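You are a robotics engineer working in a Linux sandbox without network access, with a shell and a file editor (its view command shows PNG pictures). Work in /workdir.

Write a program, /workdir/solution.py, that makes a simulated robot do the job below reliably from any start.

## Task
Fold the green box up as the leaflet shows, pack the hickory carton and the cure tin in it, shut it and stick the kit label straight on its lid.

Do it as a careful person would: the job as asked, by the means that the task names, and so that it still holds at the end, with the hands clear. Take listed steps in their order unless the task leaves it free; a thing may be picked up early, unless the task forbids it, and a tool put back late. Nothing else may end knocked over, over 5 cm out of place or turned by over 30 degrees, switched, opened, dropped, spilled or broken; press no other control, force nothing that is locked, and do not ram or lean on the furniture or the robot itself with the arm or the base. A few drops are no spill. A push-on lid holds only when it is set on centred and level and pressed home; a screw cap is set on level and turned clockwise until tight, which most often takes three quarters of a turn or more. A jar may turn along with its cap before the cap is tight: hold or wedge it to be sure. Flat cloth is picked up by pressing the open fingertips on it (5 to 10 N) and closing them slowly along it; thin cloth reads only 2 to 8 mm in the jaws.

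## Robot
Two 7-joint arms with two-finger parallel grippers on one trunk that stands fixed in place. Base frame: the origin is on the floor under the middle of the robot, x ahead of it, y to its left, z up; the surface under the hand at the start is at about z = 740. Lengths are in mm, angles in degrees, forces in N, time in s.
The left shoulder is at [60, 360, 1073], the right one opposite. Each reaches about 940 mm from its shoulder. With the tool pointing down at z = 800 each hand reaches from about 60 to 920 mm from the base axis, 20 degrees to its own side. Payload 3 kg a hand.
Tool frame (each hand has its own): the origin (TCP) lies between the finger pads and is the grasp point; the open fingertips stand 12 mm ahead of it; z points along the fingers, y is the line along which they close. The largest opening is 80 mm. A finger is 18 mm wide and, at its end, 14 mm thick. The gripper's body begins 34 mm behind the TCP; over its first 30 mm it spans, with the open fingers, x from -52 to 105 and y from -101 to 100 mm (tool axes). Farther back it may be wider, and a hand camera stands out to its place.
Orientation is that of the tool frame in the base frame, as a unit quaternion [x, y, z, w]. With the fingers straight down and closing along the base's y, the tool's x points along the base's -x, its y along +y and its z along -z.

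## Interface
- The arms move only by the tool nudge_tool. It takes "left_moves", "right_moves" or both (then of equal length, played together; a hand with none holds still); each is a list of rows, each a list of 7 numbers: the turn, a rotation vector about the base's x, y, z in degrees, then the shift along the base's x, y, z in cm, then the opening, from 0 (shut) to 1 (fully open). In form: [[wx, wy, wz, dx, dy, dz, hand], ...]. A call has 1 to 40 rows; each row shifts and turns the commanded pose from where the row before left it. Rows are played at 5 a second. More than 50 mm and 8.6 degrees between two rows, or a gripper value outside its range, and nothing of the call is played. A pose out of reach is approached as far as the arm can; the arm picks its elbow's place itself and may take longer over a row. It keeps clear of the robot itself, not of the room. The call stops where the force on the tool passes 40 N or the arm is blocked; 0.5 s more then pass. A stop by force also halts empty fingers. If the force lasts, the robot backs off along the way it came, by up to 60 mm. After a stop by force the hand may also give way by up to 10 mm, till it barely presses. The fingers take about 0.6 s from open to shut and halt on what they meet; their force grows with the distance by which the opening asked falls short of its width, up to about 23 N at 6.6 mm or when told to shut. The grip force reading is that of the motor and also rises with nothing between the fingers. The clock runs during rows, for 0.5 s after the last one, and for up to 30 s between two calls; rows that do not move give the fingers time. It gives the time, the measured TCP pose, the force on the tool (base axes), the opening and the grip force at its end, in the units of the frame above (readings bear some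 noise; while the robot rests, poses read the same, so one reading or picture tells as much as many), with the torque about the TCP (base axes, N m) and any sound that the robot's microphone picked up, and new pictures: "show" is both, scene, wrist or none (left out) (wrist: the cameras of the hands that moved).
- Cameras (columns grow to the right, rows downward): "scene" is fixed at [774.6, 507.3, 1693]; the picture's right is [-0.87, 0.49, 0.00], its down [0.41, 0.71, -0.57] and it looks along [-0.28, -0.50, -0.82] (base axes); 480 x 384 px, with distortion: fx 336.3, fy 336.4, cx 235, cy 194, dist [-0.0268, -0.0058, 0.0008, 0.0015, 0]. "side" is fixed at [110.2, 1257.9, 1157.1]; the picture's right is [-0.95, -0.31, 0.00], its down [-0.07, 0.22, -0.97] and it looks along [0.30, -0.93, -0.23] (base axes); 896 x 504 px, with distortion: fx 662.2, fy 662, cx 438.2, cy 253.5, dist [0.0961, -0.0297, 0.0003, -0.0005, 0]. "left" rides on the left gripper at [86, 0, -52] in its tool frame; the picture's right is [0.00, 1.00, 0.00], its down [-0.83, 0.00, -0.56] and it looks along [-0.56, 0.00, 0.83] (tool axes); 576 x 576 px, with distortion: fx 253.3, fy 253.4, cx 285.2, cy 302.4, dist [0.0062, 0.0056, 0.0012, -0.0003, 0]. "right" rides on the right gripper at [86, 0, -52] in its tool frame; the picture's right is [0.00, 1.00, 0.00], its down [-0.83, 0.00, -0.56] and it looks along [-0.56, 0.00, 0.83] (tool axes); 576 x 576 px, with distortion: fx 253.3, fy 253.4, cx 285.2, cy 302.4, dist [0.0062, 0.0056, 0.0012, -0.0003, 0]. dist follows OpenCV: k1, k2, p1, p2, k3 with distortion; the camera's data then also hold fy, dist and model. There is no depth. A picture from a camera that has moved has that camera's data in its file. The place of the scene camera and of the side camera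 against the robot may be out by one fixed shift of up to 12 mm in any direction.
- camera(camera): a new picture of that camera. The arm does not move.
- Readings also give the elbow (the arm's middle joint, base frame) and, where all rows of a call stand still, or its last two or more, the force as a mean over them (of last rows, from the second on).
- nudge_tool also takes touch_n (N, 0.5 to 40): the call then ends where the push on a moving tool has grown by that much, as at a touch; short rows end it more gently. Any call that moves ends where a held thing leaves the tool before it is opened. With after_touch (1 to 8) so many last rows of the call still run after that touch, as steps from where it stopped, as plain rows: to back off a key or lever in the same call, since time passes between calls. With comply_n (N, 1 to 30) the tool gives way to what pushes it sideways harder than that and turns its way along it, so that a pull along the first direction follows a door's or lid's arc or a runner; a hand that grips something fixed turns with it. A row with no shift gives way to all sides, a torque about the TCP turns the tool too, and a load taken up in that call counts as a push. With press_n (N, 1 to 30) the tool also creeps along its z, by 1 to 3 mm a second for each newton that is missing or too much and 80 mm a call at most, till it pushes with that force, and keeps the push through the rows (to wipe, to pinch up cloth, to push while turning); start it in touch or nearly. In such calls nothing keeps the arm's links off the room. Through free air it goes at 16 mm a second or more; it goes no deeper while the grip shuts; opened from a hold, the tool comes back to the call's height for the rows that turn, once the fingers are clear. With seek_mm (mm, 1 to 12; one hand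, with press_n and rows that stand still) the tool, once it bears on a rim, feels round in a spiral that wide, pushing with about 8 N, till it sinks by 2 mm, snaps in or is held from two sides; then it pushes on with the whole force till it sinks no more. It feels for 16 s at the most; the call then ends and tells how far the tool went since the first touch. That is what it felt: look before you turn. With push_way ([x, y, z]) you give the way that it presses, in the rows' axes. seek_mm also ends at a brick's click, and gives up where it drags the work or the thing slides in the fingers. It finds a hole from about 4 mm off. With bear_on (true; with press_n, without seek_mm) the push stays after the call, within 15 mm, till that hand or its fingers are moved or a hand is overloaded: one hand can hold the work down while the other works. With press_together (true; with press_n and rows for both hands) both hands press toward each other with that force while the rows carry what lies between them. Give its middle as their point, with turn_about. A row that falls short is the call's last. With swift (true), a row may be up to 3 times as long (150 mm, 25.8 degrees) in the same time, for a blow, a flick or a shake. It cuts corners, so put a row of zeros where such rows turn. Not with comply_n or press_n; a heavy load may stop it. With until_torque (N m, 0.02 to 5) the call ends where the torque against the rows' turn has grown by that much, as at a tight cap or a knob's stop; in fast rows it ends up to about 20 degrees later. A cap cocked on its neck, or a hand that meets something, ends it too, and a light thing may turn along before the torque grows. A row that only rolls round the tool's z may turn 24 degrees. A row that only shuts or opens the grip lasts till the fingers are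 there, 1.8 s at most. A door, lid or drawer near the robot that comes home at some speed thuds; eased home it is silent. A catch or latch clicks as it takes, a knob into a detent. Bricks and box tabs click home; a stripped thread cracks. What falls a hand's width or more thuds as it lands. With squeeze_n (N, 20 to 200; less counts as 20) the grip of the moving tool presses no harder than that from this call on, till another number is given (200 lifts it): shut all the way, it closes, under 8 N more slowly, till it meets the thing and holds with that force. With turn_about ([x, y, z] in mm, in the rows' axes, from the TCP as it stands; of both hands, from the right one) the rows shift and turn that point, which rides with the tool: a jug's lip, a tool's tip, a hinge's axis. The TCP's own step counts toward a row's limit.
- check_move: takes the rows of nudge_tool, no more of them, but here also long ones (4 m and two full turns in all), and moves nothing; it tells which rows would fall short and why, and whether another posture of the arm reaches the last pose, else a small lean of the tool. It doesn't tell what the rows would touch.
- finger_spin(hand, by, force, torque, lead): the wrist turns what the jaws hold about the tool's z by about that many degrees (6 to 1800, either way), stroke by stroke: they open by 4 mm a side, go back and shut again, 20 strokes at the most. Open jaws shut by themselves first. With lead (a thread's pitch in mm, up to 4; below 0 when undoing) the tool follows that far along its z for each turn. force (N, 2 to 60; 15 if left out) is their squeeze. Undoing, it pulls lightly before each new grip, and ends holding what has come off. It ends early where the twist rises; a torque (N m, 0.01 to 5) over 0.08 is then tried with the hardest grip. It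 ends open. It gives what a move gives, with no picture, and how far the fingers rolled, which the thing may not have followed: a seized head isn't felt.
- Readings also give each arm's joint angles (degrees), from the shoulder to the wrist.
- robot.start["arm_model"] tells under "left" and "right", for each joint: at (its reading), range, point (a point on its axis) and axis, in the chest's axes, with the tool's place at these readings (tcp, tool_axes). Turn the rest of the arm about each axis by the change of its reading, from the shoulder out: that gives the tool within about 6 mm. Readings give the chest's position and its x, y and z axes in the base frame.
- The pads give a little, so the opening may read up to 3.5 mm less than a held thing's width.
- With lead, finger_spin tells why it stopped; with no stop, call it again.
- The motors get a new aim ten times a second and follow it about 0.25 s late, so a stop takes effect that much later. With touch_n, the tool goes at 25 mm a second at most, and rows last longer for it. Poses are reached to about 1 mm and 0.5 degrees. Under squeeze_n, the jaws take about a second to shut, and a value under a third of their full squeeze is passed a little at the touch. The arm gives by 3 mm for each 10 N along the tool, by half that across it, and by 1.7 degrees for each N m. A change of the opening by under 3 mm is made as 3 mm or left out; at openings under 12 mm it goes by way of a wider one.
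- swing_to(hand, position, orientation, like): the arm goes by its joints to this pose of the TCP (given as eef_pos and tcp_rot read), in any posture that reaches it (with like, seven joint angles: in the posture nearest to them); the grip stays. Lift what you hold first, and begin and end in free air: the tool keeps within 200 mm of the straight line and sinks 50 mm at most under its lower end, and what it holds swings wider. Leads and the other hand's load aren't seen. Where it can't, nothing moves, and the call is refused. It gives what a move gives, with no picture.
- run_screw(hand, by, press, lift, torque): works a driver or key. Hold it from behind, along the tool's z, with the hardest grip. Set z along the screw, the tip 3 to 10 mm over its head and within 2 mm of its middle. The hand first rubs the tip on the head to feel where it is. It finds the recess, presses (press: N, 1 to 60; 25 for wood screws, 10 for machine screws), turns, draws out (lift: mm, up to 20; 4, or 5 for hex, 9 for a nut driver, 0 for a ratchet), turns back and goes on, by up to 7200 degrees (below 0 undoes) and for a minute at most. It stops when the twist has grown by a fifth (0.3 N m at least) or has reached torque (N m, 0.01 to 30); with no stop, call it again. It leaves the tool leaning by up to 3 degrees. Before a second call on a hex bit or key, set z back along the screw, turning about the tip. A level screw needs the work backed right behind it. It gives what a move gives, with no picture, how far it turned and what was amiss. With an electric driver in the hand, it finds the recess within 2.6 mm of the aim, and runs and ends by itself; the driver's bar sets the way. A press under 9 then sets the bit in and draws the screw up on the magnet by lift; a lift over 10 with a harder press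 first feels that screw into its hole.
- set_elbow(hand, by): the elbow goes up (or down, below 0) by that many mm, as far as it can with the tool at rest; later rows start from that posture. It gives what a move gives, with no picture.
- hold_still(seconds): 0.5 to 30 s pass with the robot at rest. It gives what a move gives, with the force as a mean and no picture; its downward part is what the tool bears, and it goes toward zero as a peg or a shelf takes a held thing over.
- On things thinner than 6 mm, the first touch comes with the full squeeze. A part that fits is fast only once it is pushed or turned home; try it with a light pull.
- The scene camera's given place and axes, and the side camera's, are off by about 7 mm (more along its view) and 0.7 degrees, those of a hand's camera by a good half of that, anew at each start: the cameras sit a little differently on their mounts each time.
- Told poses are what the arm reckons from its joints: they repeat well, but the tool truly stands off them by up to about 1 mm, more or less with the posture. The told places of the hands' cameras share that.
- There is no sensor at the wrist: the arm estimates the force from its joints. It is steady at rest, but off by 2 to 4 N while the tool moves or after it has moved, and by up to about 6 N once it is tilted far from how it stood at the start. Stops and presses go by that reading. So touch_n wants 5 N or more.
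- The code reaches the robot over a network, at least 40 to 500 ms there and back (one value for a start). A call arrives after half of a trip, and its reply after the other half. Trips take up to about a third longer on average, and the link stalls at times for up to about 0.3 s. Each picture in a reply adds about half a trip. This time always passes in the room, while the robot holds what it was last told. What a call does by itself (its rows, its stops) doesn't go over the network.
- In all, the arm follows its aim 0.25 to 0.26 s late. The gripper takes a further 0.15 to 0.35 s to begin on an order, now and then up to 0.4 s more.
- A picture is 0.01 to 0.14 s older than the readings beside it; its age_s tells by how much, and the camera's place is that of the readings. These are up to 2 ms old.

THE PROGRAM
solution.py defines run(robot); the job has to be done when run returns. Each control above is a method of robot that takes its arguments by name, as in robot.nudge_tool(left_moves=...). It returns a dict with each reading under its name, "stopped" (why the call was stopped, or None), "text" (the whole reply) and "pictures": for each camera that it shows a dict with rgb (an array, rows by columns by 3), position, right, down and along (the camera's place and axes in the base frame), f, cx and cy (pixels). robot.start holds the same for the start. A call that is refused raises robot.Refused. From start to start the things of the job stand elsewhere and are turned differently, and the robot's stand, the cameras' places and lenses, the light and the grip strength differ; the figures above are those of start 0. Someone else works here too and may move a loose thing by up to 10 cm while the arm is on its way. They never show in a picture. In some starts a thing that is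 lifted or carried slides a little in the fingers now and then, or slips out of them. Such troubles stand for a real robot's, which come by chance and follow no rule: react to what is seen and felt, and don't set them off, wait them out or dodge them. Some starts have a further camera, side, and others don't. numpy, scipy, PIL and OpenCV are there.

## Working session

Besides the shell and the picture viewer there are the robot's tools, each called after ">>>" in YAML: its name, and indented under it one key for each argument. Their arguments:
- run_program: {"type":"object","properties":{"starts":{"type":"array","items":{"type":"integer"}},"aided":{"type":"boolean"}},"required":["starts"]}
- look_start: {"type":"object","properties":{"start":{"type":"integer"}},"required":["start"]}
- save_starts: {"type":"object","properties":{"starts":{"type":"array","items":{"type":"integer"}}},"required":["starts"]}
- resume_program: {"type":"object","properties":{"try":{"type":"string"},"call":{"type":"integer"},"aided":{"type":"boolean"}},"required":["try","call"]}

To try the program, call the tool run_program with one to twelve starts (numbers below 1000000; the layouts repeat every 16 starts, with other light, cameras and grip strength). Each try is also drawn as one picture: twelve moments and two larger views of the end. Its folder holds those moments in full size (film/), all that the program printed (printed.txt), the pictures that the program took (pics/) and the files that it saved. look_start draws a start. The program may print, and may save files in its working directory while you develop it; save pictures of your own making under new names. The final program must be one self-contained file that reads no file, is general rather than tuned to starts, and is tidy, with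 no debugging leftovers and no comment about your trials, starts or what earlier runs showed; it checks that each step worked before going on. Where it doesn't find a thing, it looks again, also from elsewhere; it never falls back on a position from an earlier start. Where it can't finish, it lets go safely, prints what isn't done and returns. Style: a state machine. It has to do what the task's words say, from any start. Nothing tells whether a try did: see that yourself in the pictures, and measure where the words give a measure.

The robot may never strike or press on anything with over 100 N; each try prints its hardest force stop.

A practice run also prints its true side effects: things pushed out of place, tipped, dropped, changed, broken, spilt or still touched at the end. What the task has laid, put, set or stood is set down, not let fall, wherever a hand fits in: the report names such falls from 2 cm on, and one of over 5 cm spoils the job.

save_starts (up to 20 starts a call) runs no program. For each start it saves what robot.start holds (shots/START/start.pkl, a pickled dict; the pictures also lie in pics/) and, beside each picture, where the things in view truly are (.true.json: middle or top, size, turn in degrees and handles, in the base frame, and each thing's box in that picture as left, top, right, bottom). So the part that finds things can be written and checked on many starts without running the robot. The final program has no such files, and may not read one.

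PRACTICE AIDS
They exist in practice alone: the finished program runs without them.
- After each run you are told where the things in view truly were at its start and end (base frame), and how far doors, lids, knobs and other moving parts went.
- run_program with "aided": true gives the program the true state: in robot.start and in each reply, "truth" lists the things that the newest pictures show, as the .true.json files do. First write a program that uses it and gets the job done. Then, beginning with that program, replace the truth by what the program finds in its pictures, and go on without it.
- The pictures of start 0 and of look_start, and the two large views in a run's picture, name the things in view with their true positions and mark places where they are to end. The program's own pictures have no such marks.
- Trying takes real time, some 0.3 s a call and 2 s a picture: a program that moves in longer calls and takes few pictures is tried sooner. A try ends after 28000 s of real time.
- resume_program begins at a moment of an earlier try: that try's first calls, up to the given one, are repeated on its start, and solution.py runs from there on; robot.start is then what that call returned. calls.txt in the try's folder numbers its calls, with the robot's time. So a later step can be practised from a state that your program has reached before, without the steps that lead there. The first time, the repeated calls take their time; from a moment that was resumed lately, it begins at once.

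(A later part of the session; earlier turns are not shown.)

```bash
cd /workdir && cat src/e_folds.py
```

```text
# ---------------------------------------------------------------- moves on the box, in its own frame

FRONT_CREASE = vec(0, -HALF_V, CARD / 2)
BACK_CREASE = vec(0, HALF_V, CARD / 2)
LID_CREASE = BACK_CREASE + Z * WALL_HEIGHT
ROLL_V = -28.0  # where a side wall is rolled, clear of the upright lid
FLOOR_HOLDER = rot(X, -40) * FORWARD


def lean(angle, toward=0):
    """Tips the top of the tool toward a heading."""
    return rot(rot(Z, toward).apply(Y), angle)


def ray(angle):
    """The direction at an angle over the table, from +v toward -v."""
    return vec(0, cos(angle), sin(angle))


def hold_down(arms, side, spot, turn, force):
    """Pin the card to the table with the open fingertips."""
    arms.one(side, [way((*spot, 14), turn, 80)], step=45)
    if not arms.one(side, [way((*spot, -5), turn, 80)], step=2, touch_n=5):
        raise Trouble("no card under the fingers")
    arms.press(side, force, rows=5, bear_on=True)


def pin_floor(arms, v):
    """The left hand pins the floor: the nearer to the front wall, the less that wall levers it up."""
    hold_down(arms, LEFT, (-40, v), FLOOR_HOLDER, 25)


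def pinch(arms, side, thickest=8):
    arms.one(side, [jaws(0)] * 2)
    if not 0.8 < arms.gap(side) < thickest:
        raise Trouble(f"the {HAND[side]} hand has {arms.gap(side):.1f} mm in its jaws")


def unpinch(arms, side, *shifts):
    """Open the jaws, draw the hand back and then shift it, with u counted toward its own side."""
    clear = drawn_back(arms.at(side), 45)
    arms.one(side, [jaws(45)] * 3 + [clear] + [moved(clear, side * u, v, z) for u, v, z in shifts])


def leave_front_wall(arms, side):
    unpinch(arms, side, (0, -35, 15), (150, -35, 45))


def leave_tuck(arms, side):
    unpinch(arms, side, (200, 0, 40))


def pinch_front_wall(arms, side, angle, u=60, tilt=10):
    """Take the front wall from above and stand it upright. Gives the grip."""
    grip = way((u, -HALF_V, 42), lean(tilt) * OUTWARD, 56)
    wall = -HALF_V - 42 * cos(angle) / 2
    arms.sided(side, [way((200, -100, 240), grip.turn, 56), way((u + 15, -100, 140), grip.turn),
                      way((u, wall - 2, 82), grip.turn)], step=35)
    arms.ease_in(side, [mirrored(side, way((u, wall, 42), grip.turn))])
    arms.sided(side, [grip])
    pinch(arms, side)
    return mirrored(side, grip._replace(gap=0))


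def carry_box(arms, side, grip, pose):
    """Slide the pinched box to a pose, which becomes the frame."""
    arms.one(side, [moved(grip, 0, 0, 4)], step=4)
    arms.frame = pose
    arms.one(side, [moved(grip, 0, 0, 4)], step=15, angle=4)
    arms.one(side, [grip], step=2)


def prise_front_wall(arms, angle):
    """Push a corner of the fingers against the edge of the low wall and lift the wall by friction.

    Gives the v of the wall's crease, for the blank slides a little.
    """
    turn, toe, u, crease = cornered(rot(Z, 20) * FORWARD, Y), vec(-9, -14, 0), 12, -HALF_V

    def on_edge(wall, radius):
        spot = vec(u, crease, table - 5 * (angle > 0)) + radius * ray(180 - wall)
        return way((*spot[:2], max(spot[2], table)), turn, spot=toe)

    def toe_now():
        return arms.at(RIGHT).tip + turn.apply(toe)

    arms.one(RIGHT, [way((u, -45, 70), turn, 0), way((u, -45, 9), turn)], step=45)
    arms.one(RIGHT, [way((u, -45, 4.2), turn)], step=4)
    arms.press(RIGHT, 6)
    table = toe_now()[2] - CARD - 0.4
    arms.one(RIGHT, [way((u, v, 12 + 90 * sin(angle)), turn, spot=toe) for v in (-35, -140)])
    pin_floor(arms, 8)
    for _ in range(3):
        radius = WALL_HEIGHT - 5
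        arms.one(RIGHT, [on_edge(angle, radius + 14), STILL], step=5)
        idle = arms.force(RIGHT)[1]
        for _ in range(6):
            arms.one(RIGHT, [on_edge(angle, radius), STILL], step=4, loaded=True)
            push = idle - arms.force(RIGHT)[1]
            if push > 7:
                break
            radius -= max(1.5, 0.7 * (8 - push))
        shift = toe_now()[1] + WALL_HEIGHT * cos(angle) - crease
        crease, radius = crease + shift, radius + shift
        arms.one(RIGHT, [on_edge(wall, radius) for wall in (1, 2, 3, 4, 5.5, 7, *range(9, 46, 3)) if wall > angle],
                 step=4, loaded=True)
        if idle - arms.force(RIGHT)[1] > 3.5:
            arms.one(RIGHT, [on_edge(wall, radius) for wall in range(49, 66, 4)] + [on_edge(55, 85)], step=6, loaded=True)
            return crease
        arms.one(RIGHT, [way((u, crease - 80, z), turn, spot=toe) for z in (45, 12)], step=15)
    raise Trouble("the front wall does not come up")


def fold_front_wall(arms, angle):
    """The left hand pins the floor; the right one bends the front wall far past upright."""
    def behind(wall, off=0):
        edge = vec(55, crease, CARD / 2) + (WALL_HEIGHT + off) * ray(180 - wall) + CARD / 2 * ray(270 - wall)
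        turn = rot(X, np.interp(wall, (70, 130), (20, 28))) * FORWARD
        return way(edge - 10.5 * ray(180 - max(wall, 70)), turn, 0, (-9, 0, 0))

    crease = -HALF_V
    arms.both({LEFT: [way((-130, 60, 240), FORWARD, 80), way((-70, 65, 110), FLOOR_HOLDER)],
               RIGHT: [way((150, -60, 240), FORWARD, 0), way((30, -90, 110), rot(Z, 20) * FORWARD)]}, step=45)
    if angle < 16:
        crease = prise_front_wall(arms, angle * (angle > 5))
    else:
        pin_floor(arms, 8)
    arms.one(RIGHT, [behind(45, 35), behind(13, 25)], step=15)
    arms.one(RIGHT, [behind(wall) for wall in (*range(17, 102, 6), 89, 77, 65, 53, 41)], step=7, loaded=True)
    arms.one(LEFT, [moved(arms.at(LEFT), 0, 0, 10)])
    pin_floor(arms, 32)
    arms.one(RIGHT, [behind(wall) for wall in range(47, 133, 6)], step=7, loaded=True)
    for wall in (145, 151, 156, 160, 163, 166, 169, 172, 175):
        arms.one(RIGHT, [behind(wall), STILL], step=10, loaded=True)
        if np.linalg.norm(arms.force(RIGHT)) > 19:
            break
    arms.one(RIGHT, [behind(wall) for wall in range(130, 69, -12)] + [behind(70, 65)], step=15)
    arms.one(LEFT, [way((-60, 50, 110), FLOOR_HOLDER), way((-150, 40, 200), FORWARD)], step=40)


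def crease_back_wall(arms, grip):
    """The left hand pins the lid; the right one lifts the floor by the front wall, about the back crease."""
    def lifted(angle):
        return swung(swung(grip, FRONT_CREASE, X, min(0.75 * angle, 44)), BACK_CREASE, X, -angle)

    holder = lean(17, 180) * upright(180)
    arms.one(LEFT, [way((-70, 215, 110), holder, 80)], step=40)
    hold_down(arms, LEFT, (-70, 215), holder, 21)
    arms.one(RIGHT, [lifted(angle) for angle in np.linspace(0, 77, 19)[1:]], step=14, loaded=True)
    arms.one(RIGHT, [lifted(angle) for angle in range(72, 39, -6)], step=20, loaded=True)
    arms.one(LEFT, [way((-75, 215, 40), holder), way((-220, 210, 170), holder)], step=40)
    arms.one(RIGHT, [lifted(angle) for angle in range(36, -1, -6)], step=20, loaded=True)
    leave_front_wall(arms, RIGHT)


def fold_back_wall(arms, slope, u):
    """The right hand pins a side flap; the left one draws the lid over by its far edge, at u."""
    def behind(angle):
        turn = rot(X, np.interp(angle, (45, 80), (10, 0))) * FORWARD
        overlap = np.interp(angle, (35, 90), (34, 24))
        spot = vec(u, HALF_V, 0) + 252 * ray(angle) - overlap * (Z if angle < 90 else ray(angle))
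        return way(spot, turn, 0, (9, 0, 0))

    holder = lean(12) * OUTWARD
    start = moved(behind(slope), 0, 25, 0)
    arms.both({LEFT: [way((-150, 120, 330), FORWARD, 0), moved(start, 0, -10, 75)],
               RIGHT: [way((222, 0, 130), holder, 80)]}, step=45)
    hold_down(arms, RIGHT, (222, 0), holder, 20)
    arms.one(LEFT, [start, behind(slope)], step=20)
    arms.one(LEFT, [behind(angle) for angle in np.linspace(slope, 156, 24)[1:]], step=28, loaded=True)
    arms.one(LEFT, [behind(angle) for angle in range(145, 49, -8)] + [moved(behind(49), 0, 0, 110)], step=36)
    arms.one(RIGHT, [way((230, 0, 120), holder)], step=40)


def fold_back_ear(arms, side, wall):
    """One finger goes behind the ear and takes it in, past its place."""
    def behind(ear, off=0):
        tilt = wall if off else np.interp(ear, (0, 90, 150), (min(wall + 14, 90), wall, 39))
        spot = BACK_CREASE + WALL_U * X + rot(X, tilt).apply(42 * Y + rot(Y, -ear).apply((50, 0, -10 - off)))
        leaning = lean(np.interp(ear, (50, 110), (35, 24)), np.interp(ear, (30, 95), (0, -30)))
        return way(spot, leaning * upright(np.interp(ear, (5, 95), (0, -90))), 70, (0, -42, 0))

    start = behind(0, 14)
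    arms.sided(side, [moved(start, 45, 0, 130), moved(start, 45, 0, 20), start], step=35)
    arms.sided(side, [behind(ear) for ear in range(10, 161, 10)], step=15, angle=8.5, loaded=True)
    arms.sided(side, [behind(ear) for ear in range(135, 78, -14)] + [moved(behind(80), 25, -15, 60)], step=20)


def fold_front_ear(arms, side):
    def before(ear, off=0):
        normal = rot(Z, ear).apply(-Y)
        spot = vec(WALL_U, -HALF_V, 42) + rot(Z, ear).apply(46 * X)
        return way(spot + normal * (CARD / 2 + finger_extent(FORWARD, normal) + off), lean(12) * FORWARD, 0)

    start = before(-40, 8)
    arms.sided(side, [moved(start, 20, 0, 75), moved(start, 0, 0, 45), start], step=35)
    arms.sided(side, [before(ear) for ear in range(-30, 161, 10)], step=15, loaded=True)
    arms.sided(side, [before(ear) for ear in range(144, 79, -16)] + [moved(before(80), 30, 0, 80)], step=25)


def raise_side_flap(arms, side, grip, wall_is_loose):
    """The other hand tips the box by the front wall, so that a finger gets under the flap and creases it."""
    def under(u, v, z, tilt=40):
        return way((u, v, z), lean(tilt) * FORWARD, 80, (0, -40, 0))

    def swing(angle):
        return under(HALF_U + 118 * cos(angle), np.interp(angle, (20, 70), (-35, -5)), CARD / 2 + 118 * sin(angle),
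                     np.interp(angle, (20, 90), (40, 15)))

    arms.sided(side, [under(275, -35, 130), under(275, -35, 14)], step=35)
    tipped = swung(swung(grip, FRONT_CREASE, X, 24 * wall_is_loose), HALF_V * Y, X, -24)
    arms.one(-side, [tipped], step=15)
    arms.sided(side, [under(226, -35, 14)], step=15)
    arms.one(-side, [grip], step=10)
    arms.press(-side, 10, bear_on=True)
    arms.sided(side, [swing(angle) for angle in range(14, 95, 8)], step=20, loaded=True)
    arms.sided(side, [swing(angle) for angle in range(85, 39, -9)] + [moved(swing(40), 30, 0, 70)], step=25)


def astride_wall(u, z, tilt, gap):
    """The jaws astride a side wall, the outer finger's inner face at u."""
    return way((u, ROLL_V, z), lean(tilt) * FORWARD, gap, (0, -gap / 2, 0))


def behind_flap(u, z):
    """The back of the inner finger at (u, z)."""
    return way((u, ROLL_V, z), lean(14) * FORWARD, 42, (0, 35, 0))


def over_wall(angle):
    """Behind the inner wall where it stands at an angle over the side wall's top."""
    radius = np.interp(angle, (20, 80), (42, 48))
    return behind_flap(104 - radius * cos(angle), 68 + radius * sin(angle))


def curl_side_flap(arms, side, slope):
    """Push the sloping flap up with the back of a finger, and begin to roll its end over the ears."""
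    def up(angle):
        radius = np.interp(angle, (30, 70), (123, 114))
        return behind_flap(HALF_U + radius * cos(angle), CARD / 2 + radius * sin(angle))

    start = up(min(slope, 38) - 8)
    arms.sided(side, [behind_flap(255, 170), behind_flap(255, start.tip[2] + 8), moved(start, 14, 0, 0)], step=35)
    arms.sided(side, [up(angle) for angle in np.linspace(min(slope, 38) - 8, 90, 10)], step=16, loaded=True)
    arms.sided(side, [over_wall(angle) for angle in (80, 70, 60, 50, 40)], step=10, loaded=True)


def gather_side_flap(arms, side):
    """Draw a flap that is curled already, but has sprung open, back over the ears."""
    arms.sided(side, [behind_flap(245, 170), behind_flap(125, 130), behind_flap(125, 90)], step=35)
    arms.sided(side, [behind_flap(118, 68), behind_flap(90, 66), behind_flap(66, 66)], step=8, loaded=True)


def seat_side_wall(arms, side):
    """Close the jaws on the curled flap and press it down. Gives True where its tabs are home."""
    def play(*keys):
        arms.sided(side, [w for key in keys for w in (astride_wall(*key), STILL)], step=6, loaded=True, giving=True)

    arms.sided(side, [over_wall(20), over_wall(12), astride_wall(112, 45, 10, 42), astride_wall(112, 34, 0, 42)],
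               step=7, loaded=True)
    clicks = arms.clicks
    for outer in (110, 111.5, 108.5, 110):
        # Leaning inward, the inner finger lifts the wall, so that its tabs ride over the floor.
        play((113, 30, -8, 32), (113, 30, -10, 24), (113, 30, -10, 19), (112, 30, -8, 14))
        play((outer + 1, 30, -4, 10), (outer, 28, 0, 10))
        if arms.gap(side) < 11:
            arms.press(side, 22, rows=8, giving=True)
            play((outer + 2, arms.at(side).tip[2] + 5, 0, 14))
            arms.press(side, 16, rows=6, giving=True)
            if arms.clicks > clicks or 19 < arms.at(side).tip[2] < 22.4:
                return True
    return False


def leave_side_wall(arms, side):
    arms.one(side, [moved(arms.at(side), 0, 0, 10)] + [jaws(28)] * 2, giving=True)
    arms.sided(side, [astride_wall(119, 100, 0, 28), way((220, -40, 170), FORWARD)])


def on_tuck(back, slope, tuck, gap, u=0):
    """Astride the tuck flap, for given angles of the back wall, the lid over the table and the tuck."""
    spot = BACK_CREASE + u * X + WALL_HEIGHT * ray(back) + LID_LENGTH * ray(slope) + 34 * ray(slope + tuck)
    return way(spot, rot(X, max(slope + tuck, 72) - 90) * OUTWARD, gap)


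def hold_by_tuck(arms, side, box, back, slope, u=0):
    """Pinch the tuck, bring the back wall and the lid to the given angles and lean on them."""
    now, goal = vec(box["back"], box.lid_slope, box["tuck"]), vec(back, slope, 0)
    start = on_tuck(*now, 64, u)
    above = drawn_back(start, 50)
    arms.sided(side, [way((220, 40, 310), OUTWARD, 64), way((u + 40, above.tip[1] - 20, 290), above.turn), above, start],
               step=35)
    pinch(arms, side)
    steps = int(np.abs(goal - now).max() / 5) + 2
    arms.sided(side, [on_tuck(*angles, 0, u) for angles in np.linspace(now, goal, steps)[1:]], step=15)
    arms.press(side, 7, bear_on=True)


def fold_wing(arms, side, slope):
    """Hook the wing, take it round to the lid's inner face and squeeze it flat there."""
    tilt = rot(X, slope - 90)

    def hooked(wing):
        radius, finger = (46, 49) if wing < 90 else (np.interp(wing, (90, 120), (32, 44)), 35)
        spot = LID_CREASE + LID_U * X + tilt.apply(rot(Z, -wing).apply((radius, CARD / 2, 76)))
        return way(spot, tilt * lean(np.interp(wing, (60, 120), (55, 74))) * OUTWARD, 70, (0, finger, 0))

    def astride(u, gap):
        return way(LID_CREASE + LID_U * X + tilt.apply((u, -2, 76)), hooked(128).turn, gap)

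    start, clear = hooked(-14), way((260, 40, 280), OUTWARD)
    arms.sided(side, [clear, moved(start, 70, 0, 50), moved(start, 40, 0, 0), start], step=35, angle=8.5)
    arms.sided(side, [hooked(wing) for wing in (0, 15, 30, 45, 60, 75, 89, 100, 114, 128)], step=12, loaded=True)
    for gap in (40, 22, 11):
        arms.sided(side, [astride(-27, gap), STILL, STILL], step=12, loaded=True)
    arms.sided(side, [astride(-27, 60), STILL, STILL, astride(20, 60), astride(80, 60)], step=12)
    arms.sided(side, [clear], step=35, angle=8.5)


def fold_tuck(arms, side, u):
    """With the tuck in the jaws, lay the lid back under it until the crease is bent past square."""
    arms.sided(side, [on_tuck(90, 88 - 66 * t, 106 * t, 0, u) for t in np.linspace(0, 1, 21)[1:]], step=20, loaded=True)
    arms.sided(side, [on_tuck(90, 22 + 43 * t, 106 - 56 * min(1, 1.3 * t), 0, u) for t in np.linspace(0, 1, 9)[1:]],
               step=20, loaded=True)


def shut_lid(arms, slope, tuck):
    """The left hand bends the tuck under and steers it in behind the front wall; the right one backs the box."""
    def driving(lid, flap, tilt, gap=None):
        corner, turn = LID_CREASE + LID_LENGTH * ray(lid), rot(X, tilt) * OUTWARD
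        outer = corner + CARD / 2 * ray(lid + flap - 90)
        if gap is None:
            normal = ray(lid - 90)
            gap = (corner + CARD / 2 * normal - outer - 35 * ray(lid + flap)) @ normal / (ray(tilt) @ normal)
        extra = 14 if lid + flap < 179 + tilt else 0
        return way(outer + (35 + extra) * ray(lid + flap), turn, gap, (0, gap / 2 + extra, 0))

    def drive(old, new, steps):
        keys = np.linspace(old, new, steps + 1)[1:]
        keys[:, 0] = np.maximum(keys[:, 0], slope)
        arms.sided(LEFT, [driving(*key) for key in keys], step=8, loaded=True, giving=True)

    def on_lid(lid, gap, tilt):
        spot = LID_CREASE + 86 * ray(lid) + CARD / 2 * ray(lid - 90)
        return way(spot, rot(X, tilt) * OUTWARD, gap, (0, -gap / 2, 0))

    backstop = rot(Y, 22) * rot(X, -32) * upright(90)
    start = driving(slope, tuck - 15, 0, 70)
    arms.one(RIGHT, [way((330, 60, 200), upright(45), 80)], step=35)
    arms.sided(LEFT, [way((200, 20, 320), OUTWARD, 70), moved(start, 0, 0, 45), start], step=35)
    drive((slope, tuck - 15, 0, 70), (slope, tuck, 0, 70), 2)
    drive((slope, tuck, 0, 70), (88, tuck + 10, 0, 70), 5)
    drive((88, tuck + 10, 0, 70), (100, 78, 0, 70), 5)
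    drive((100, 80, 0, 70), (122, 88, 12, 70), 5)
    arms.one(RIGHT, [way(spot, backstop) for spot in ((180, 105, 140), (100, 105, 70), (40, 100, 41), (40, 75, 41))])
    drive((122, 88, 12, 70), (130, 95, 15, 56), 4)
    drive((130, 95, 15), (140, 115, 20), 5)
    drive((140, 115, 20), (149, 115, 25), 3)
    drive((149, 115, 25), (157, 115, 28), 3)
    drive((157, 115, 28), (164, 110, 28), 3)
    arms.sided(LEFT, [on_lid(*key) for key in np.linspace((165, 52, 28), (167, 70, 24), 5)], step=8, loaded=True)
    arms.sided(LEFT, [on_lid(171, 70, 20), on_lid(175, 70, 16), on_lid(179, 70, 12)], step=6, loaded=True)
    arms.one(RIGHT, [way((40, 100, 45), backstop), way((180, 105, 140), backstop), way((260, 60, 220), upright(45))])
    arms.press(LEFT, 12, rows=8)
    arms.sided(LEFT, [way((0, -75, 120), OUTWARD), way((60, -75, 200), OUTWARD)], step=20)


# ---------------------------------------------------------------- moves with the other things

ITEM_GRIP = lean(-8) * OUTWARD
LABEL_SPOT = vec(19, 0, WALL_HEIGHT + CARD)  # where the leaflet shows it, in the box frame
LABEL_SLOPE = rot(X, -58)                    # of the label as it hangs from the tilted jaws
PRESSER = rot(X, -29) * upright(90)


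def peel_label(arms, side, turn):
    """In the label's frame: bend its free end up with one finger, pinch it and peel it off its backing."""
    def astride(v, z, gap=80):
        return way((0, v, z), rot(X, 13) * turn, gap, (0, gap / 2, 0))

    arms.sided(side, [astride(-68, 130), astride(-68, 90)])
    arms.ease_in(side, [mirrored(side, astride(v, 63)) for v in (-68, -56)])
    arms.sided(side, [astride(*spot) for spot in ((-53, 65), (-49, 69), (-44, 74), (-39, 79), (-33, 84), (-28, 87))], step=3)
    arms.sided(side, [astride(-28, 87, gap) for gap in (72, 64, 56, 48, 40, 32, 24, 16, 8, 0, 0)])
    arms.sided(side, [astride(-24, 104, 0)], step=4)
    arms.sided(side, [astride(-12, 140, 0)], step=6)
    arms.sided(side, [astride(0, 180, 0), way((-30, 0, 205), turn)], step=10)


def press_on_lid(arms, side, v, turn, gap, stay=False):
    """Press the label on the lid with the fingertips."""
    u = LABEL_SPOT[0]
    arms.one(side, [way((u, v, 85), turn, gap), STILL, way((u, v, 73), turn)], step=25)
    if not arms.one(side, [way((u, v, 56), turn)], step=3, touch_n=6):
        raise Trouble("no lid under the fingers")
    arms.press(side, 10, bear_on=stay)
    if not stay:
        arms.one(side, [way((u, v, 85), turn)], step=15)


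def offer_label(arms, side, turn):
    """Bring the label over the lid, sloping down toward its back edge."""
    level, u = upright(90 - 90 * side), LABEL_SPOT[0]
    arms.one(side, [way((u, 0, 260), level)], step=20)
    arms.unwind(side)
    arms.sided(side, [way((side * u, 0, 200), rot(X, 45) * OUTWARD), way((side * u, 0, 170), rot(X, 45) * turn)], step=20)


def lay_label(arms, side, held):
    """Set the label's far edge on the lid, have the other hand press it there and slide out from under it.

    held is the label's pose in its own plane, from the fingertips.
    """
    level, turn = upright(90 - 90 * side), rot(ray(45), -held[2]) * arms.at(side).turn
    aside, along, _ = local(held, vec(0, 0, 0))
    edge, free_length = LABEL_SPOT + vec(aside, LABEL_LENGTH / 2, 0), LABEL_LENGTH / 2 - along

    def lowered(angle, short=0):
        return way(edge + (free_length - short) * ray(180 - angle), turn, 0)

    arms.one(-side, [way((LABEL_SPOT[0], 90, 125), PRESSER)])
    arms.one(side, [moved(lowered(52, -2), 0, 0, 20), lowered(52, -2)], step=6)
    arms.one(side, [lowered(45), lowered(38), lowered(30, 0.5), lowered(22, 1), lowered(17, 2), lowered(12, 3)], step=4)
    press_on_lid(arms, -side, 42, PRESSER, 0, stay=True)
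    arms.one(side, [jaws(20)] * 3)
    arms.one(side, [way((edge[0], -75, 88), turn)], step=3)
    arms.one(side, [way((edge[0], -82, 105), rot(X, 35) * level), way((side * 160, -62, 115), level),
                    way((side * 280, 0, 240), level)])
    arms.one(-side, [moved(arms.at(-side), 0, 0, 20)])


def smooth_label(arms, side):
    arms.one(side, [way((LABEL_SPOT[0], 45, 130), upright(90))])
    for v, gap in ((45, 40), (22, 20), (0, 40), (-22, 20), (-45, 40)):
        press_on_lid(arms, side, v, upright(90), gap)
```

```bash
cd /workdir && cat src/f_job.py
```

```text
# ---------------------------------------------------------------- the job

class Job:
    """The state machine. Each state looks, hands over if its part is done, and else acts and comes again."""

    VISITS = 7

    def __init__(self, robot):
        self.arms = Arms(robot)
        self.mounts = {side: np.zeros(6) for side in SIDES}
        self.visits = Counter()
        self.box = self.room = self.label = None
        self.edge = 0.0        # the x of the table's near edge
        self.lies = {}
        self.packed = set()
        self.views = []        # the pictures of the last look
        self.worked = []       # creases that were bent since the last look
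        self.fresh = False     # nothing was touched since the last look
        self.taken_from = None  # the grip at which the carried item was picked up

    def run(self, state=None):
        state = state or self.survey
        while state:
            self.visits[state] += 1
            if self.visits[state] > self.VISITS:
                print(f"Not done: could not {state.__doc__}, so the steps after it were left out too.")
                break
            try:
                state = state()
            except Trouble as trouble:
                print(f"{state.__name__}: {trouble}")
                self.let_go()
        self.let_go()

    def let_go(self):
        """Put back what is carried, open both hands and take them up; one that steadies the box goes last."""
        arms = self.arms
        arms.frame, self.fresh = TABLE, False
        first, last = sorted(SIDES, key=lambda side: (arms.pinches(side), -arms.at(side).tip[2]))
        for side in (first, last, first):
            try:
                if side == LEFT and self.taken_from and arms.gap(LEFT) > arms.asked_gap[LEFT] + 1.5:
                    rise = max(0, 115 - arms.at(LEFT).tip[2])
                    arms.one(LEFT, [moved(arms.at(LEFT), 0, 0, rise), moved(self.taken_from, 0, 0, 100)], step=20)
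                    self.set_down(self.taken_from, 80)
                if arms.at(side).tip[2] < 270:
                    clear = drawn_back(arms.at(side), 50)
                    above = moved(clear, 0, 0, max(0, 210 - clear.tip[2]))
                    path = [clear, above, way((*clear.tip[:2], 300), straightened(clear.turn))]
                    arms.one(side, [jaws(arms.gap(side) + 36)] * 3 + path, step=20, giving=True)
                    arms.unwind(side)
            except Trouble as trouble:
                print(f"letting go: {trouble}")
        self.taken_from = None

    # ------------------------------------------------------------ looking

    def snap(self, paths, step=45):
        """Play {side: waypoints}, come to rest and give the views of these hands."""
        self.arms.both({side: path + [STILL] * 2 for side, path in paths.items()}, step, 8.4, show="wrist")
        return [View(self.arms, side, self.mounts[side]) for side in paths]

    def lookout(self, side, v=20):
        """The way to a place from which this hand's camera sees the whole box."""
        goal, here = mirrored(side, way((250, v, 360), lean(20) * OUTWARD, 80)), self.arms.at(side)
        path = []
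        if here.tip[2] < 280:
            path.append(Way(vec(side * max(side * here.tip[0], 230), max(here.tip[1], -30), 290)))
        if (goal.turn * here.turn.inv()).magnitude() > np.radians(130):
            path.append(way((side * 230, v, 320), FORWARD))
        return path + [goal]

    def look(self):
        """Measure the box with both hand cameras, and make its frame the arms' frame."""
        box, arms = self.box, self.arms
        if not self.fresh:
            views = []
            for v in (20, -70, 110):
                middle = placed(box.pose, MIDDLE * (box["back"] < 30))
                arms.frame = vec(np.clip(middle[0] - 60 * (box["back"] < 30), 420, 600), np.clip(middle[1], 0, 210), WORK_YAW)
                views = self.snap({side: self.lookout(side, v) for side in SIDES})
                if follow_box(box, views, self.worked) > 0.5:
                    break
                if box["back"] < 30 and (blank := find_blank(views)):
                    box.state[:3] = blank.pose
            else:
                raise Trouble("the box does not look as it should")
            for side in SIDES:
                arms.unwind(side)
            self.worked, self.fresh, self.views = [], True, views
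        arms.frame = box.pose.copy()
        return box

    def bend(self, creases):
        """Note what the creases should come to in the move that follows."""
        for crease, angle in creases.items():
            self.box[crease] = angle
        self.worked, self.fresh = self.worked + list(creases), False

    def bring_box(self, side, grip, goal):
        if self.is_off(goal, 8, 2):
            self.box.state[:3] = goal
            carry_box(self.arms, side, grip, goal)
        self.fresh = False

    def stands_at(self, goal):
        """Whether the box, its walls rolled, stands at this pose. If not, it is taken there."""
        if not self.is_off(goal, 25, 6):
            return True
        self.bring_box(RIGHT, pinch_front_wall(self.arms, RIGHT, 90, 36), goal)
        leave_front_wall(self.arms, RIGHT)
        return False

    def is_off(self, goal, distance, angle):
        pose = self.box.pose
        return np.linalg.norm(pose[:2] - goal[:2]) > distance or abs(wrap(pose[2] - goal[2])) > angle

    @property
    def places(self):
        return Places(self.edge, self.label)

    # ------------------------------------------------------------ states

    def survey(self):
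        """find the things on the table"""
        again = self.visits[self.survey] - 1
        self.arms.frame, views = vec(35 * (again % 3), 45 * wrap(again, 3), 0), []
        for left, right in (((400, 300, 180), (400, -150, 180)), ((540, 330, 90), (540, -100, 120)),
                            ((540, 200, 269), (540, -200, 270))):
            views += self.snap({side: [way((x, y, 300), upright(heading), 80)]
                                for side, (x, y, heading) in zip(SIDES, (left, right))})
        self.box = find_blank(views)
        if self.box is None:
            raise Trouble("the blank is not in sight")
        spread = np.r_[20, 20, 10, np.zeros(len(SLOT))]
        fit_edges(self.box, views, spread, (12, 8))
        if fit_edges(self.box, views, spread, mounts=list(self.mounts.values())) < 0.7:
            raise Trouble("the blank is not clearly seen")
        self.edge = find_table_edge(views)
        self.label = find_label(views, self.edge)
        self.lies = {item: find_item(item, views, self.edge) for item in ITEMS}
        if self.label is None or None in self.lies.values():
            raise Trouble("the label, the carton or the tin is not in sight")
        self.room = Room(views, self.edge, self.box.hulls() + [footprint(lie) for lie in self.lies.values()],
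                         [placed(self.label.pose, FEEDER * 1.08)])
        self.arms.one(LEFT, [way((500, 300, 300), upright(180))], step=45, angle=8.4)
        return self.clear_table

    def clear_table(self):
        """move the carton and the tin out of the way"""
        banned = work_area(self.box.pose, self.places)
        in_way = [item for item in ITEMS if (banned & Plan.cover([footprint(self.lies[item], -8)])).any()]
        if not in_way:
            return self.place_blank
        item = max(in_way, key=lambda item: self.lies[item].pose[1])
        lie = self.locate(item)
        others = Plan.cover([footprint(self.lies[other], 45) for other in ITEMS if other != item])
        goal = parking_place(lie, banned | others, self.room, self.edge)
        if goal is None:
            raise Trouble(f"there is no room for the {item.name}")
        height = self.pick(item, 17, 34)
        place = way((*goal[:2], height), rot(Z, goal[2]) * ITEM_GRIP)
        self.arms.one(LEFT, [moved(place, 0, 0, 34)])
        self.lies[item] = Lie(goal, lie.size)
        self.set_down(place, 80)
        self.locate(item)
        return self.clear_table

    def place_blank(self):
        """slide the blank to where it is folded"""
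        arms = self.arms
        self.look()
        if not self.is_off(self.places.flat, 20, 5) and abs(self.box.pose[0] - self.places.flat[0]) < 10:
            return self.raise_front
        plan = next_cage(slide_paths(self.box.pose, self.places.flat), self.room)
        if plan is None:
            raise Trouble("there is no way to get at the blank")
        cage, poses = plan

        def caged(stages):
            paths = {}
            for side, (edges, turn) in cage.items():
                inward = -rot(Z, poses[:, 2].mean()).apply(edges[0][1] + edges[1][1])
                paths[side] = [way(in_notch(edges, pose[None], turn, play)[0] + Z * z, cornered(turn, inward), 0)
                               for pose, z, play in stages]
            return paths

        arms.frame, self.fresh = TABLE, False
        arms.both(caged([(poses[0], 150, 9)]), step=45, angle=8.4)
        for side in SIDES:
            arms.unwind(side, 30)
        arms.both(caged([(poses[0], 14, 9)]), step=45)
        arms.both(caged([(poses[0], 1.1, 9), (poses[0], 1.1, 3)]), step=3)
        arms.both(caged([(pose, 1.1, 3) for pose in poses[1:]]), step=11, loaded=True)
        self.box.state[:3] = poses[-1]
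        arms.both(caged([(poses[-1], 3, 8), (poses[-1], 150, 8)]), step=40)
        return self.place_blank

    def raise_front(self):
        """fold up the front wall"""
        box = self.look()
        if box["front"] > 58:
            return self.raise_back
        if box["front"] < 12 and self.is_off(self.places.flat, 26, 8):
            return self.place_blank
        angle = box["front"]
        self.bend({"front": 86, ("front ear", LEFT): -24, ("front ear", RIGHT): -24})
        fold_front_wall(self.arms, angle)
        return self.raise_front

    def raise_back(self):
        """fold up the back wall"""
        arms, box = self.arms, self.look()
        if box["back"] > 52:
            return self.fold_ears
        slope = box["back"] + 0.75 * box["lid"]
        if slope < 22:
            grip, slope = pinch_front_wall(arms, RIGHT, box["front"]), 27
            self.bring_box(RIGHT, grip, self.places.back)
            self.bend({"back": slope})
            crease_back_wall(arms, grip)
        self.bend({"back": 64})
        fold_back_wall(arms, slope, np.clip(box.pose[1] - 140, -20, 50))
        return self.raise_back

    def fold_ears(self):
        """fold in the four ears"""
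        arms, box = self.arms, self.look()
        for side in SIDES:
            ears = [ear for ear in ("back ear", "front ear") if box[ear, side] < 58]
            if ears:
                grip = pinch_front_wall(arms, -side, box["front"], 68, 17)
                self.bring_box(-side, grip, self.places.work[side])
                arms.press(-side, 8, bear_on=True)
                self.bend({(ear, side): 78 for ear in ears})
                if "back ear" in ears:
                    fold_back_ear(arms, side, box["back"])
                if "front ear" in ears:
                    fold_front_ear(arms, side)
                leave_front_wall(arms, -side)
                return self.fold_ears
        return self.raise_sides

    def raise_sides(self):
        """fold up the side walls"""
        arms, box = self.arms, self.look()
        for side in SIDES:
            if box["outer", side] < 30:
                grip = pinch_front_wall(arms, -side, box["front"])
                self.bring_box(-side, grip, self.places.work[side])
                self.bend({("outer", side): 42})
                raise_side_flap(arms, side, grip, not box.firm)
                leave_front_wall(arms, -side)
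                return self.raise_sides
        return self.roll_right

    def roll_right(self):
        """roll the right wall over its ears"""
        return self.roll(RIGHT, self.roll_right, self.roll_left)

    def roll_left(self):
        """roll the left wall over its ears"""
        return self.roll(LEFT, self.roll_left, self.pack)

    def is_rolled(self, side):
        return self.box["outer", side] > 80 and self.box["rim", side] + self.box["inner", side] > 160

    def roll(self, side, again, onward):
        arms, box = self.arms, self.look()
        if self.is_rolled(side):
            box.lock(side)
            return onward
        if box["outer", side] < 20:
            return self.raise_sides
        first, grip = not box.firm, None
        if not first or self.is_off(self.places.work[side], 30, 12):
            grip = pinch_front_wall(arms, -side, box["front"])
            self.bring_box(-side, grip, self.places.work[side])
        if first and grip:
            leave_front_wall(arms, -side)
            return again
        if first:
            hold_by_tuck(arms, -side, box, 72, 86, 30)
        else:
            arms.press(-side, 10, bear_on=True)
        slope, curled = box["outer", side], box["rim", side] + box["inner", side] > 60
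        self.bend({("outer", side): 50, ("rim", side): 45, ("inner", side): 60})
        if curled:
            gather_side_flap(arms, side)
        else:
            curl_side_flap(arms, side, slope)
        if first:
            arms.press(-side, 7, path=[mirrored(-side, on_tuck(87, 101, 0, 0, 30))], step=8, bear_on=True)
        if seat_side_wall(arms, side):
            box.state[[SLOT[name, side] for name in ("outer", "rim", "inner", "front ear", "back ear")]] = 90
            box["front"] = box["back"] = 90
            self.worked = [("outer", side)]
            if first:
                self.bend({"lid": -8})
                arms.sided(-side, [on_tuck(87, slope, 0, 0, 30) for slope in (95, 88, 81, 74, 67, 60, 67, 74)], step=20)
        leave_side_wall(arms, side)
        (leave_tuck if first else leave_front_wall)(arms, -side)
        return again

    def pack(self):
        """pack the carton and the tin"""
        arms, box = self.arms, self.look()
        self.packed |= {item for item in ITEMS if lies_in_box(item, self.views, box.pose)}
        for item, u in zip(ITEMS, (40, -40)):
            if item not in self.packed:
                self.fresh = False
                self.locate(item)
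                height = self.pick(item, 10, 95)
                arms.frame = box.pose.copy()
                turn = lean(-np.sign(u) * 8) * rot(Z, -90) * ITEM_GRIP
                views = self.snap({LEFT: [way((-260, -25, height + 96), turn), way((u, -25, height + 96), turn)]}, 30)
                held = find_item(item, views, self.edge, 96)
                v = -25 - local(box.pose, held.pose * (1, 1, 0))[1] if held else 0
                arms.ease_in(LEFT, [way((u, v, height + 74), turn), way((u, v + 5, height + 39), turn)])
                self.set_down(way((u, v + 5, height + CARD + 6), turn), self.lies[item].size[1] + 12)
                arms.one(LEFT, [way((u, -30, 115), turn), way((-230, -30, 150), turn)])
                return self.pack
        return self.fold_wings

    def fold_wings(self):
        """fold in the lid's wings"""
        arms, box = self.arms, self.look()
        sides = [side for side in SIDES if box["wing", side] < 66]
        if not sides:
            return self.fold_tuck
        side = sides[0]
        if self.stands_at(self.places.work[side]):
            self.bend({("wing", side): 85})
            hold_by_tuck(arms, -side, box, 90, 101)
            fold_wing(arms, side, 101)
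            leave_tuck(arms, -side)
        return self.fold_wings

    def fold_tuck(self):
        """crease the tuck flap"""
        arms, box = self.arms, self.look()
        if box["tuck"] > 35:
            return self.shut
        if self.stands_at(self.places.work[RIGHT]):
            grip = pinch_front_wall(arms, LEFT, 90, 36)
            arms.press(LEFT, 10, bear_on=True)
            hold_by_tuck(arms, RIGHT, box, 90, 88, 45)
            self.bend({"lid": -28, "tuck": 53})
            fold_tuck(arms, RIGHT, 45)
            leave_tuck(arms, RIGHT)
            self.bring_box(LEFT, grip, self.places.shut)
            leave_front_wall(arms, LEFT)
        return self.fold_tuck

    def shut(self):
        """shut the lid"""
        arms, box = self.arms, self.look()
        if box.lid_slope > 168:
            return self.stick_label
        if box.lid_slope < 100 and not self.stands_at(self.places.shut):
            return self.shut
        slope, tuck = box.lid_slope, min(box["tuck"], 56)  # seen edge on, it may read as folded flat
        self.bend({"lid": 90})
        box["tuck"] = box["wing", LEFT] = box["wing", RIGHT] = 90
        shut_lid(arms, slope, tuck)
        return self.shut

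    def stick_label(self):
        """stick the label on the lid"""
        arms, box = self.arms, self.look()
        if self.label_on_lid():
            return self.press_label
        self.fresh = False
        side, turn = self.face_label()
        peel_label(arms, side, turn)
        if fit_edges(Label(self.label.pose, self.label.state[3]), self.snap({side: []}), vec(3, 3, 2, 0)) > 0.6:
            raise Trouble("the label is still on its feeder")
        arms.frame = box.pose.copy()
        offer_label(arms, side, turn)
        lay_label(arms, side, self.held_label(side))
        return self.press_label

    def press_label(self):
        """press the label down"""
        self.look()
        self.fresh = False
        smooth_label(self.arms, -label_hand(self.label)[0])
        return self.finish

    def finish(self):
        """check the result"""
        if self.look().lid_slope < 168:
            print("Not done: the lid has come open again.")
        elif not self.label_on_lid():
            print("Not done: the label does not lie straight in its place on the lid.")

    # ------------------------------------------------------------ items and label

    def face_label(self):
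        """Measure the label from near by, and make its frame the arms' frame. Gives the hand and its turn."""
        arms = self.arms
        side, leaning = label_hand(self.label)
        turn = lean(leaning) * OUTWARD
        if side == LEFT:
            arms.frame = TABLE
            arms.one(RIGHT, [way((520, -400, 360), upright(270)), way((440, -760, 340), upright(270))], step=45)
            arms.one(LEFT, [way((440, 0, 280), upright(90))], step=45)
        arms.frame = self.label.pose.copy()
        views = self.snap({side: [mirrored(side, way((-30, 0, 205), turn, 80))]})
        if fit_edges(self.label, views, vec(6, 6, 3, 0)) < 0.6:
            arms.frame = TABLE
            for x, y in ((560, -200), (460, -80)):
                views += self.snap({side: [way((x, y, 300), upright(180 + 90 * side))]})
            self.label = find_label(views, self.edge) or self.label
            raise Trouble("the label is not where it was")
        arms.frame = self.label.pose.copy()
        return side, turn

    def held_label(self, side):
        """The pose of the label that hangs from this hand, as the other one sees it against the lid."""
        arms = self.arms
        plane = rot(Z, arms.frame[2]) * LABEL_SLOPE, arms.on_table(side).tip
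        views = self.snap({-side: [way((-side * 210, 110, 220), upright(90 + 45 * side), 0),
                                   way((LABEL_SPOT[0], 115, 170), PRESSER)]}, 40)
        label = Label(vec(0, 32, 0), 0, plane)
        if fit_edges(label, views, vec(10, 15, 8, 5), (18, 8, 4, 3)) < 0.6:
            print("The label is not clearly seen in the jaws; it is laid as it was gripped.")
            return vec(0, 30, 0)
        return label.pose

    def label_on_lid(self):
        pose = self.box.pose
        label = Label(vec(*placed(pose, LABEL_SPOT)[:2], pose[2]), LABEL_SPOT[2])
        return fit_edges(label, self.views, vec(6, 6, 4, 0)) > 0.6 and abs(label.pose[2] - pose[2]) < 5

    def locate(self, item):
        """Look at an item from near by; where it is gone, look for it all over the left of the table."""
        self.arms.frame, views = TABLE, []
        x, y = self.lies[item].pose[:2]
        for spot, heading in (((np.clip(x - 20, 400, 760), np.clip(y, 200, 620), 190), 180), ((450, 300, 300), 180),
                              ((600, 330, 300), 90), ((600, 200, 300), 180), ((600, 250, 300), 260)):
            views += self.snap({LEFT: [way(spot, upright(heading), 80)]})
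            lie = find_item(item, views, self.edge)
            if lie:
                self.lies[item] = lie
                return lie
        raise Trouble(f"the {item.name} is not in sight")

    def pick(self, item, depth, lift):
        """Take an item across its width with the left hand and lift it. Gives the fingertips' height on it."""
        arms = self.arms
        for _ in range(3):
            pose, size = self.lies[item]
            headings = [180 + wrap(pose[2] + flip - 180) for flip in (0, 180)]
            heading = max((h for h in headings if 70 <= h <= 265),
                          key=lambda h: min(20, self.room.clearance(pose * (1, 1, 0) + hand_footprint(h)).min()) - abs(h - 180) / 100)
            grip = way((*pose[:2], size[2] - depth), rot(Z, heading) * ITEM_GRIP, 80)
            lie = find_item(item, self.snap({LEFT: [moved(grip, 0, 0, depth + z) for z in (120, 60)]}), self.edge)
            if lie is None:
                self.locate(item)
                continue
            self.lies[item] = lie
            if np.linalg.norm(lie.pose[:2] - pose[:2]) < 8 and abs(wrap(lie.pose[2] - pose[2], 180)) < 6:
                break
        else:
            raise Trouble(f"the {item.name} does not keep still")
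        arms.one(LEFT, [moved(grip, 0, 0, depth + 8)])
        arms.ease_in(LEFT, [grip])
        arms.one(LEFT, [jaws(size[1] - 6)] * 2)
        if abs(arms.gap(LEFT) - size[1] + 1.5) > 3:
            raise Trouble(f"the {item.name} is not in the jaws")
        self.taken_from = grip._replace(gap=None)
        arms.one(LEFT, [moved(self.taken_from, 0, 0, lift)])
        return grip.tip[2]

    def set_down(self, place, gap):
        """Lower the carried item until it stands, at place or a little above it, and let go."""
        arms = self.arms
        arms.one(LEFT, [moved(place, 0, 0, 14)])
        arms.one(LEFT, [moved(place, 0, 0, -1)], step=4, touch_n=6)
        arms.one(LEFT, [jaws(gap)] * 3 + [moved(place, 0, 0, 55)._replace(gap=gap)])
        self.taken_from = None


def run(robot):
    Job(robot).run()
```

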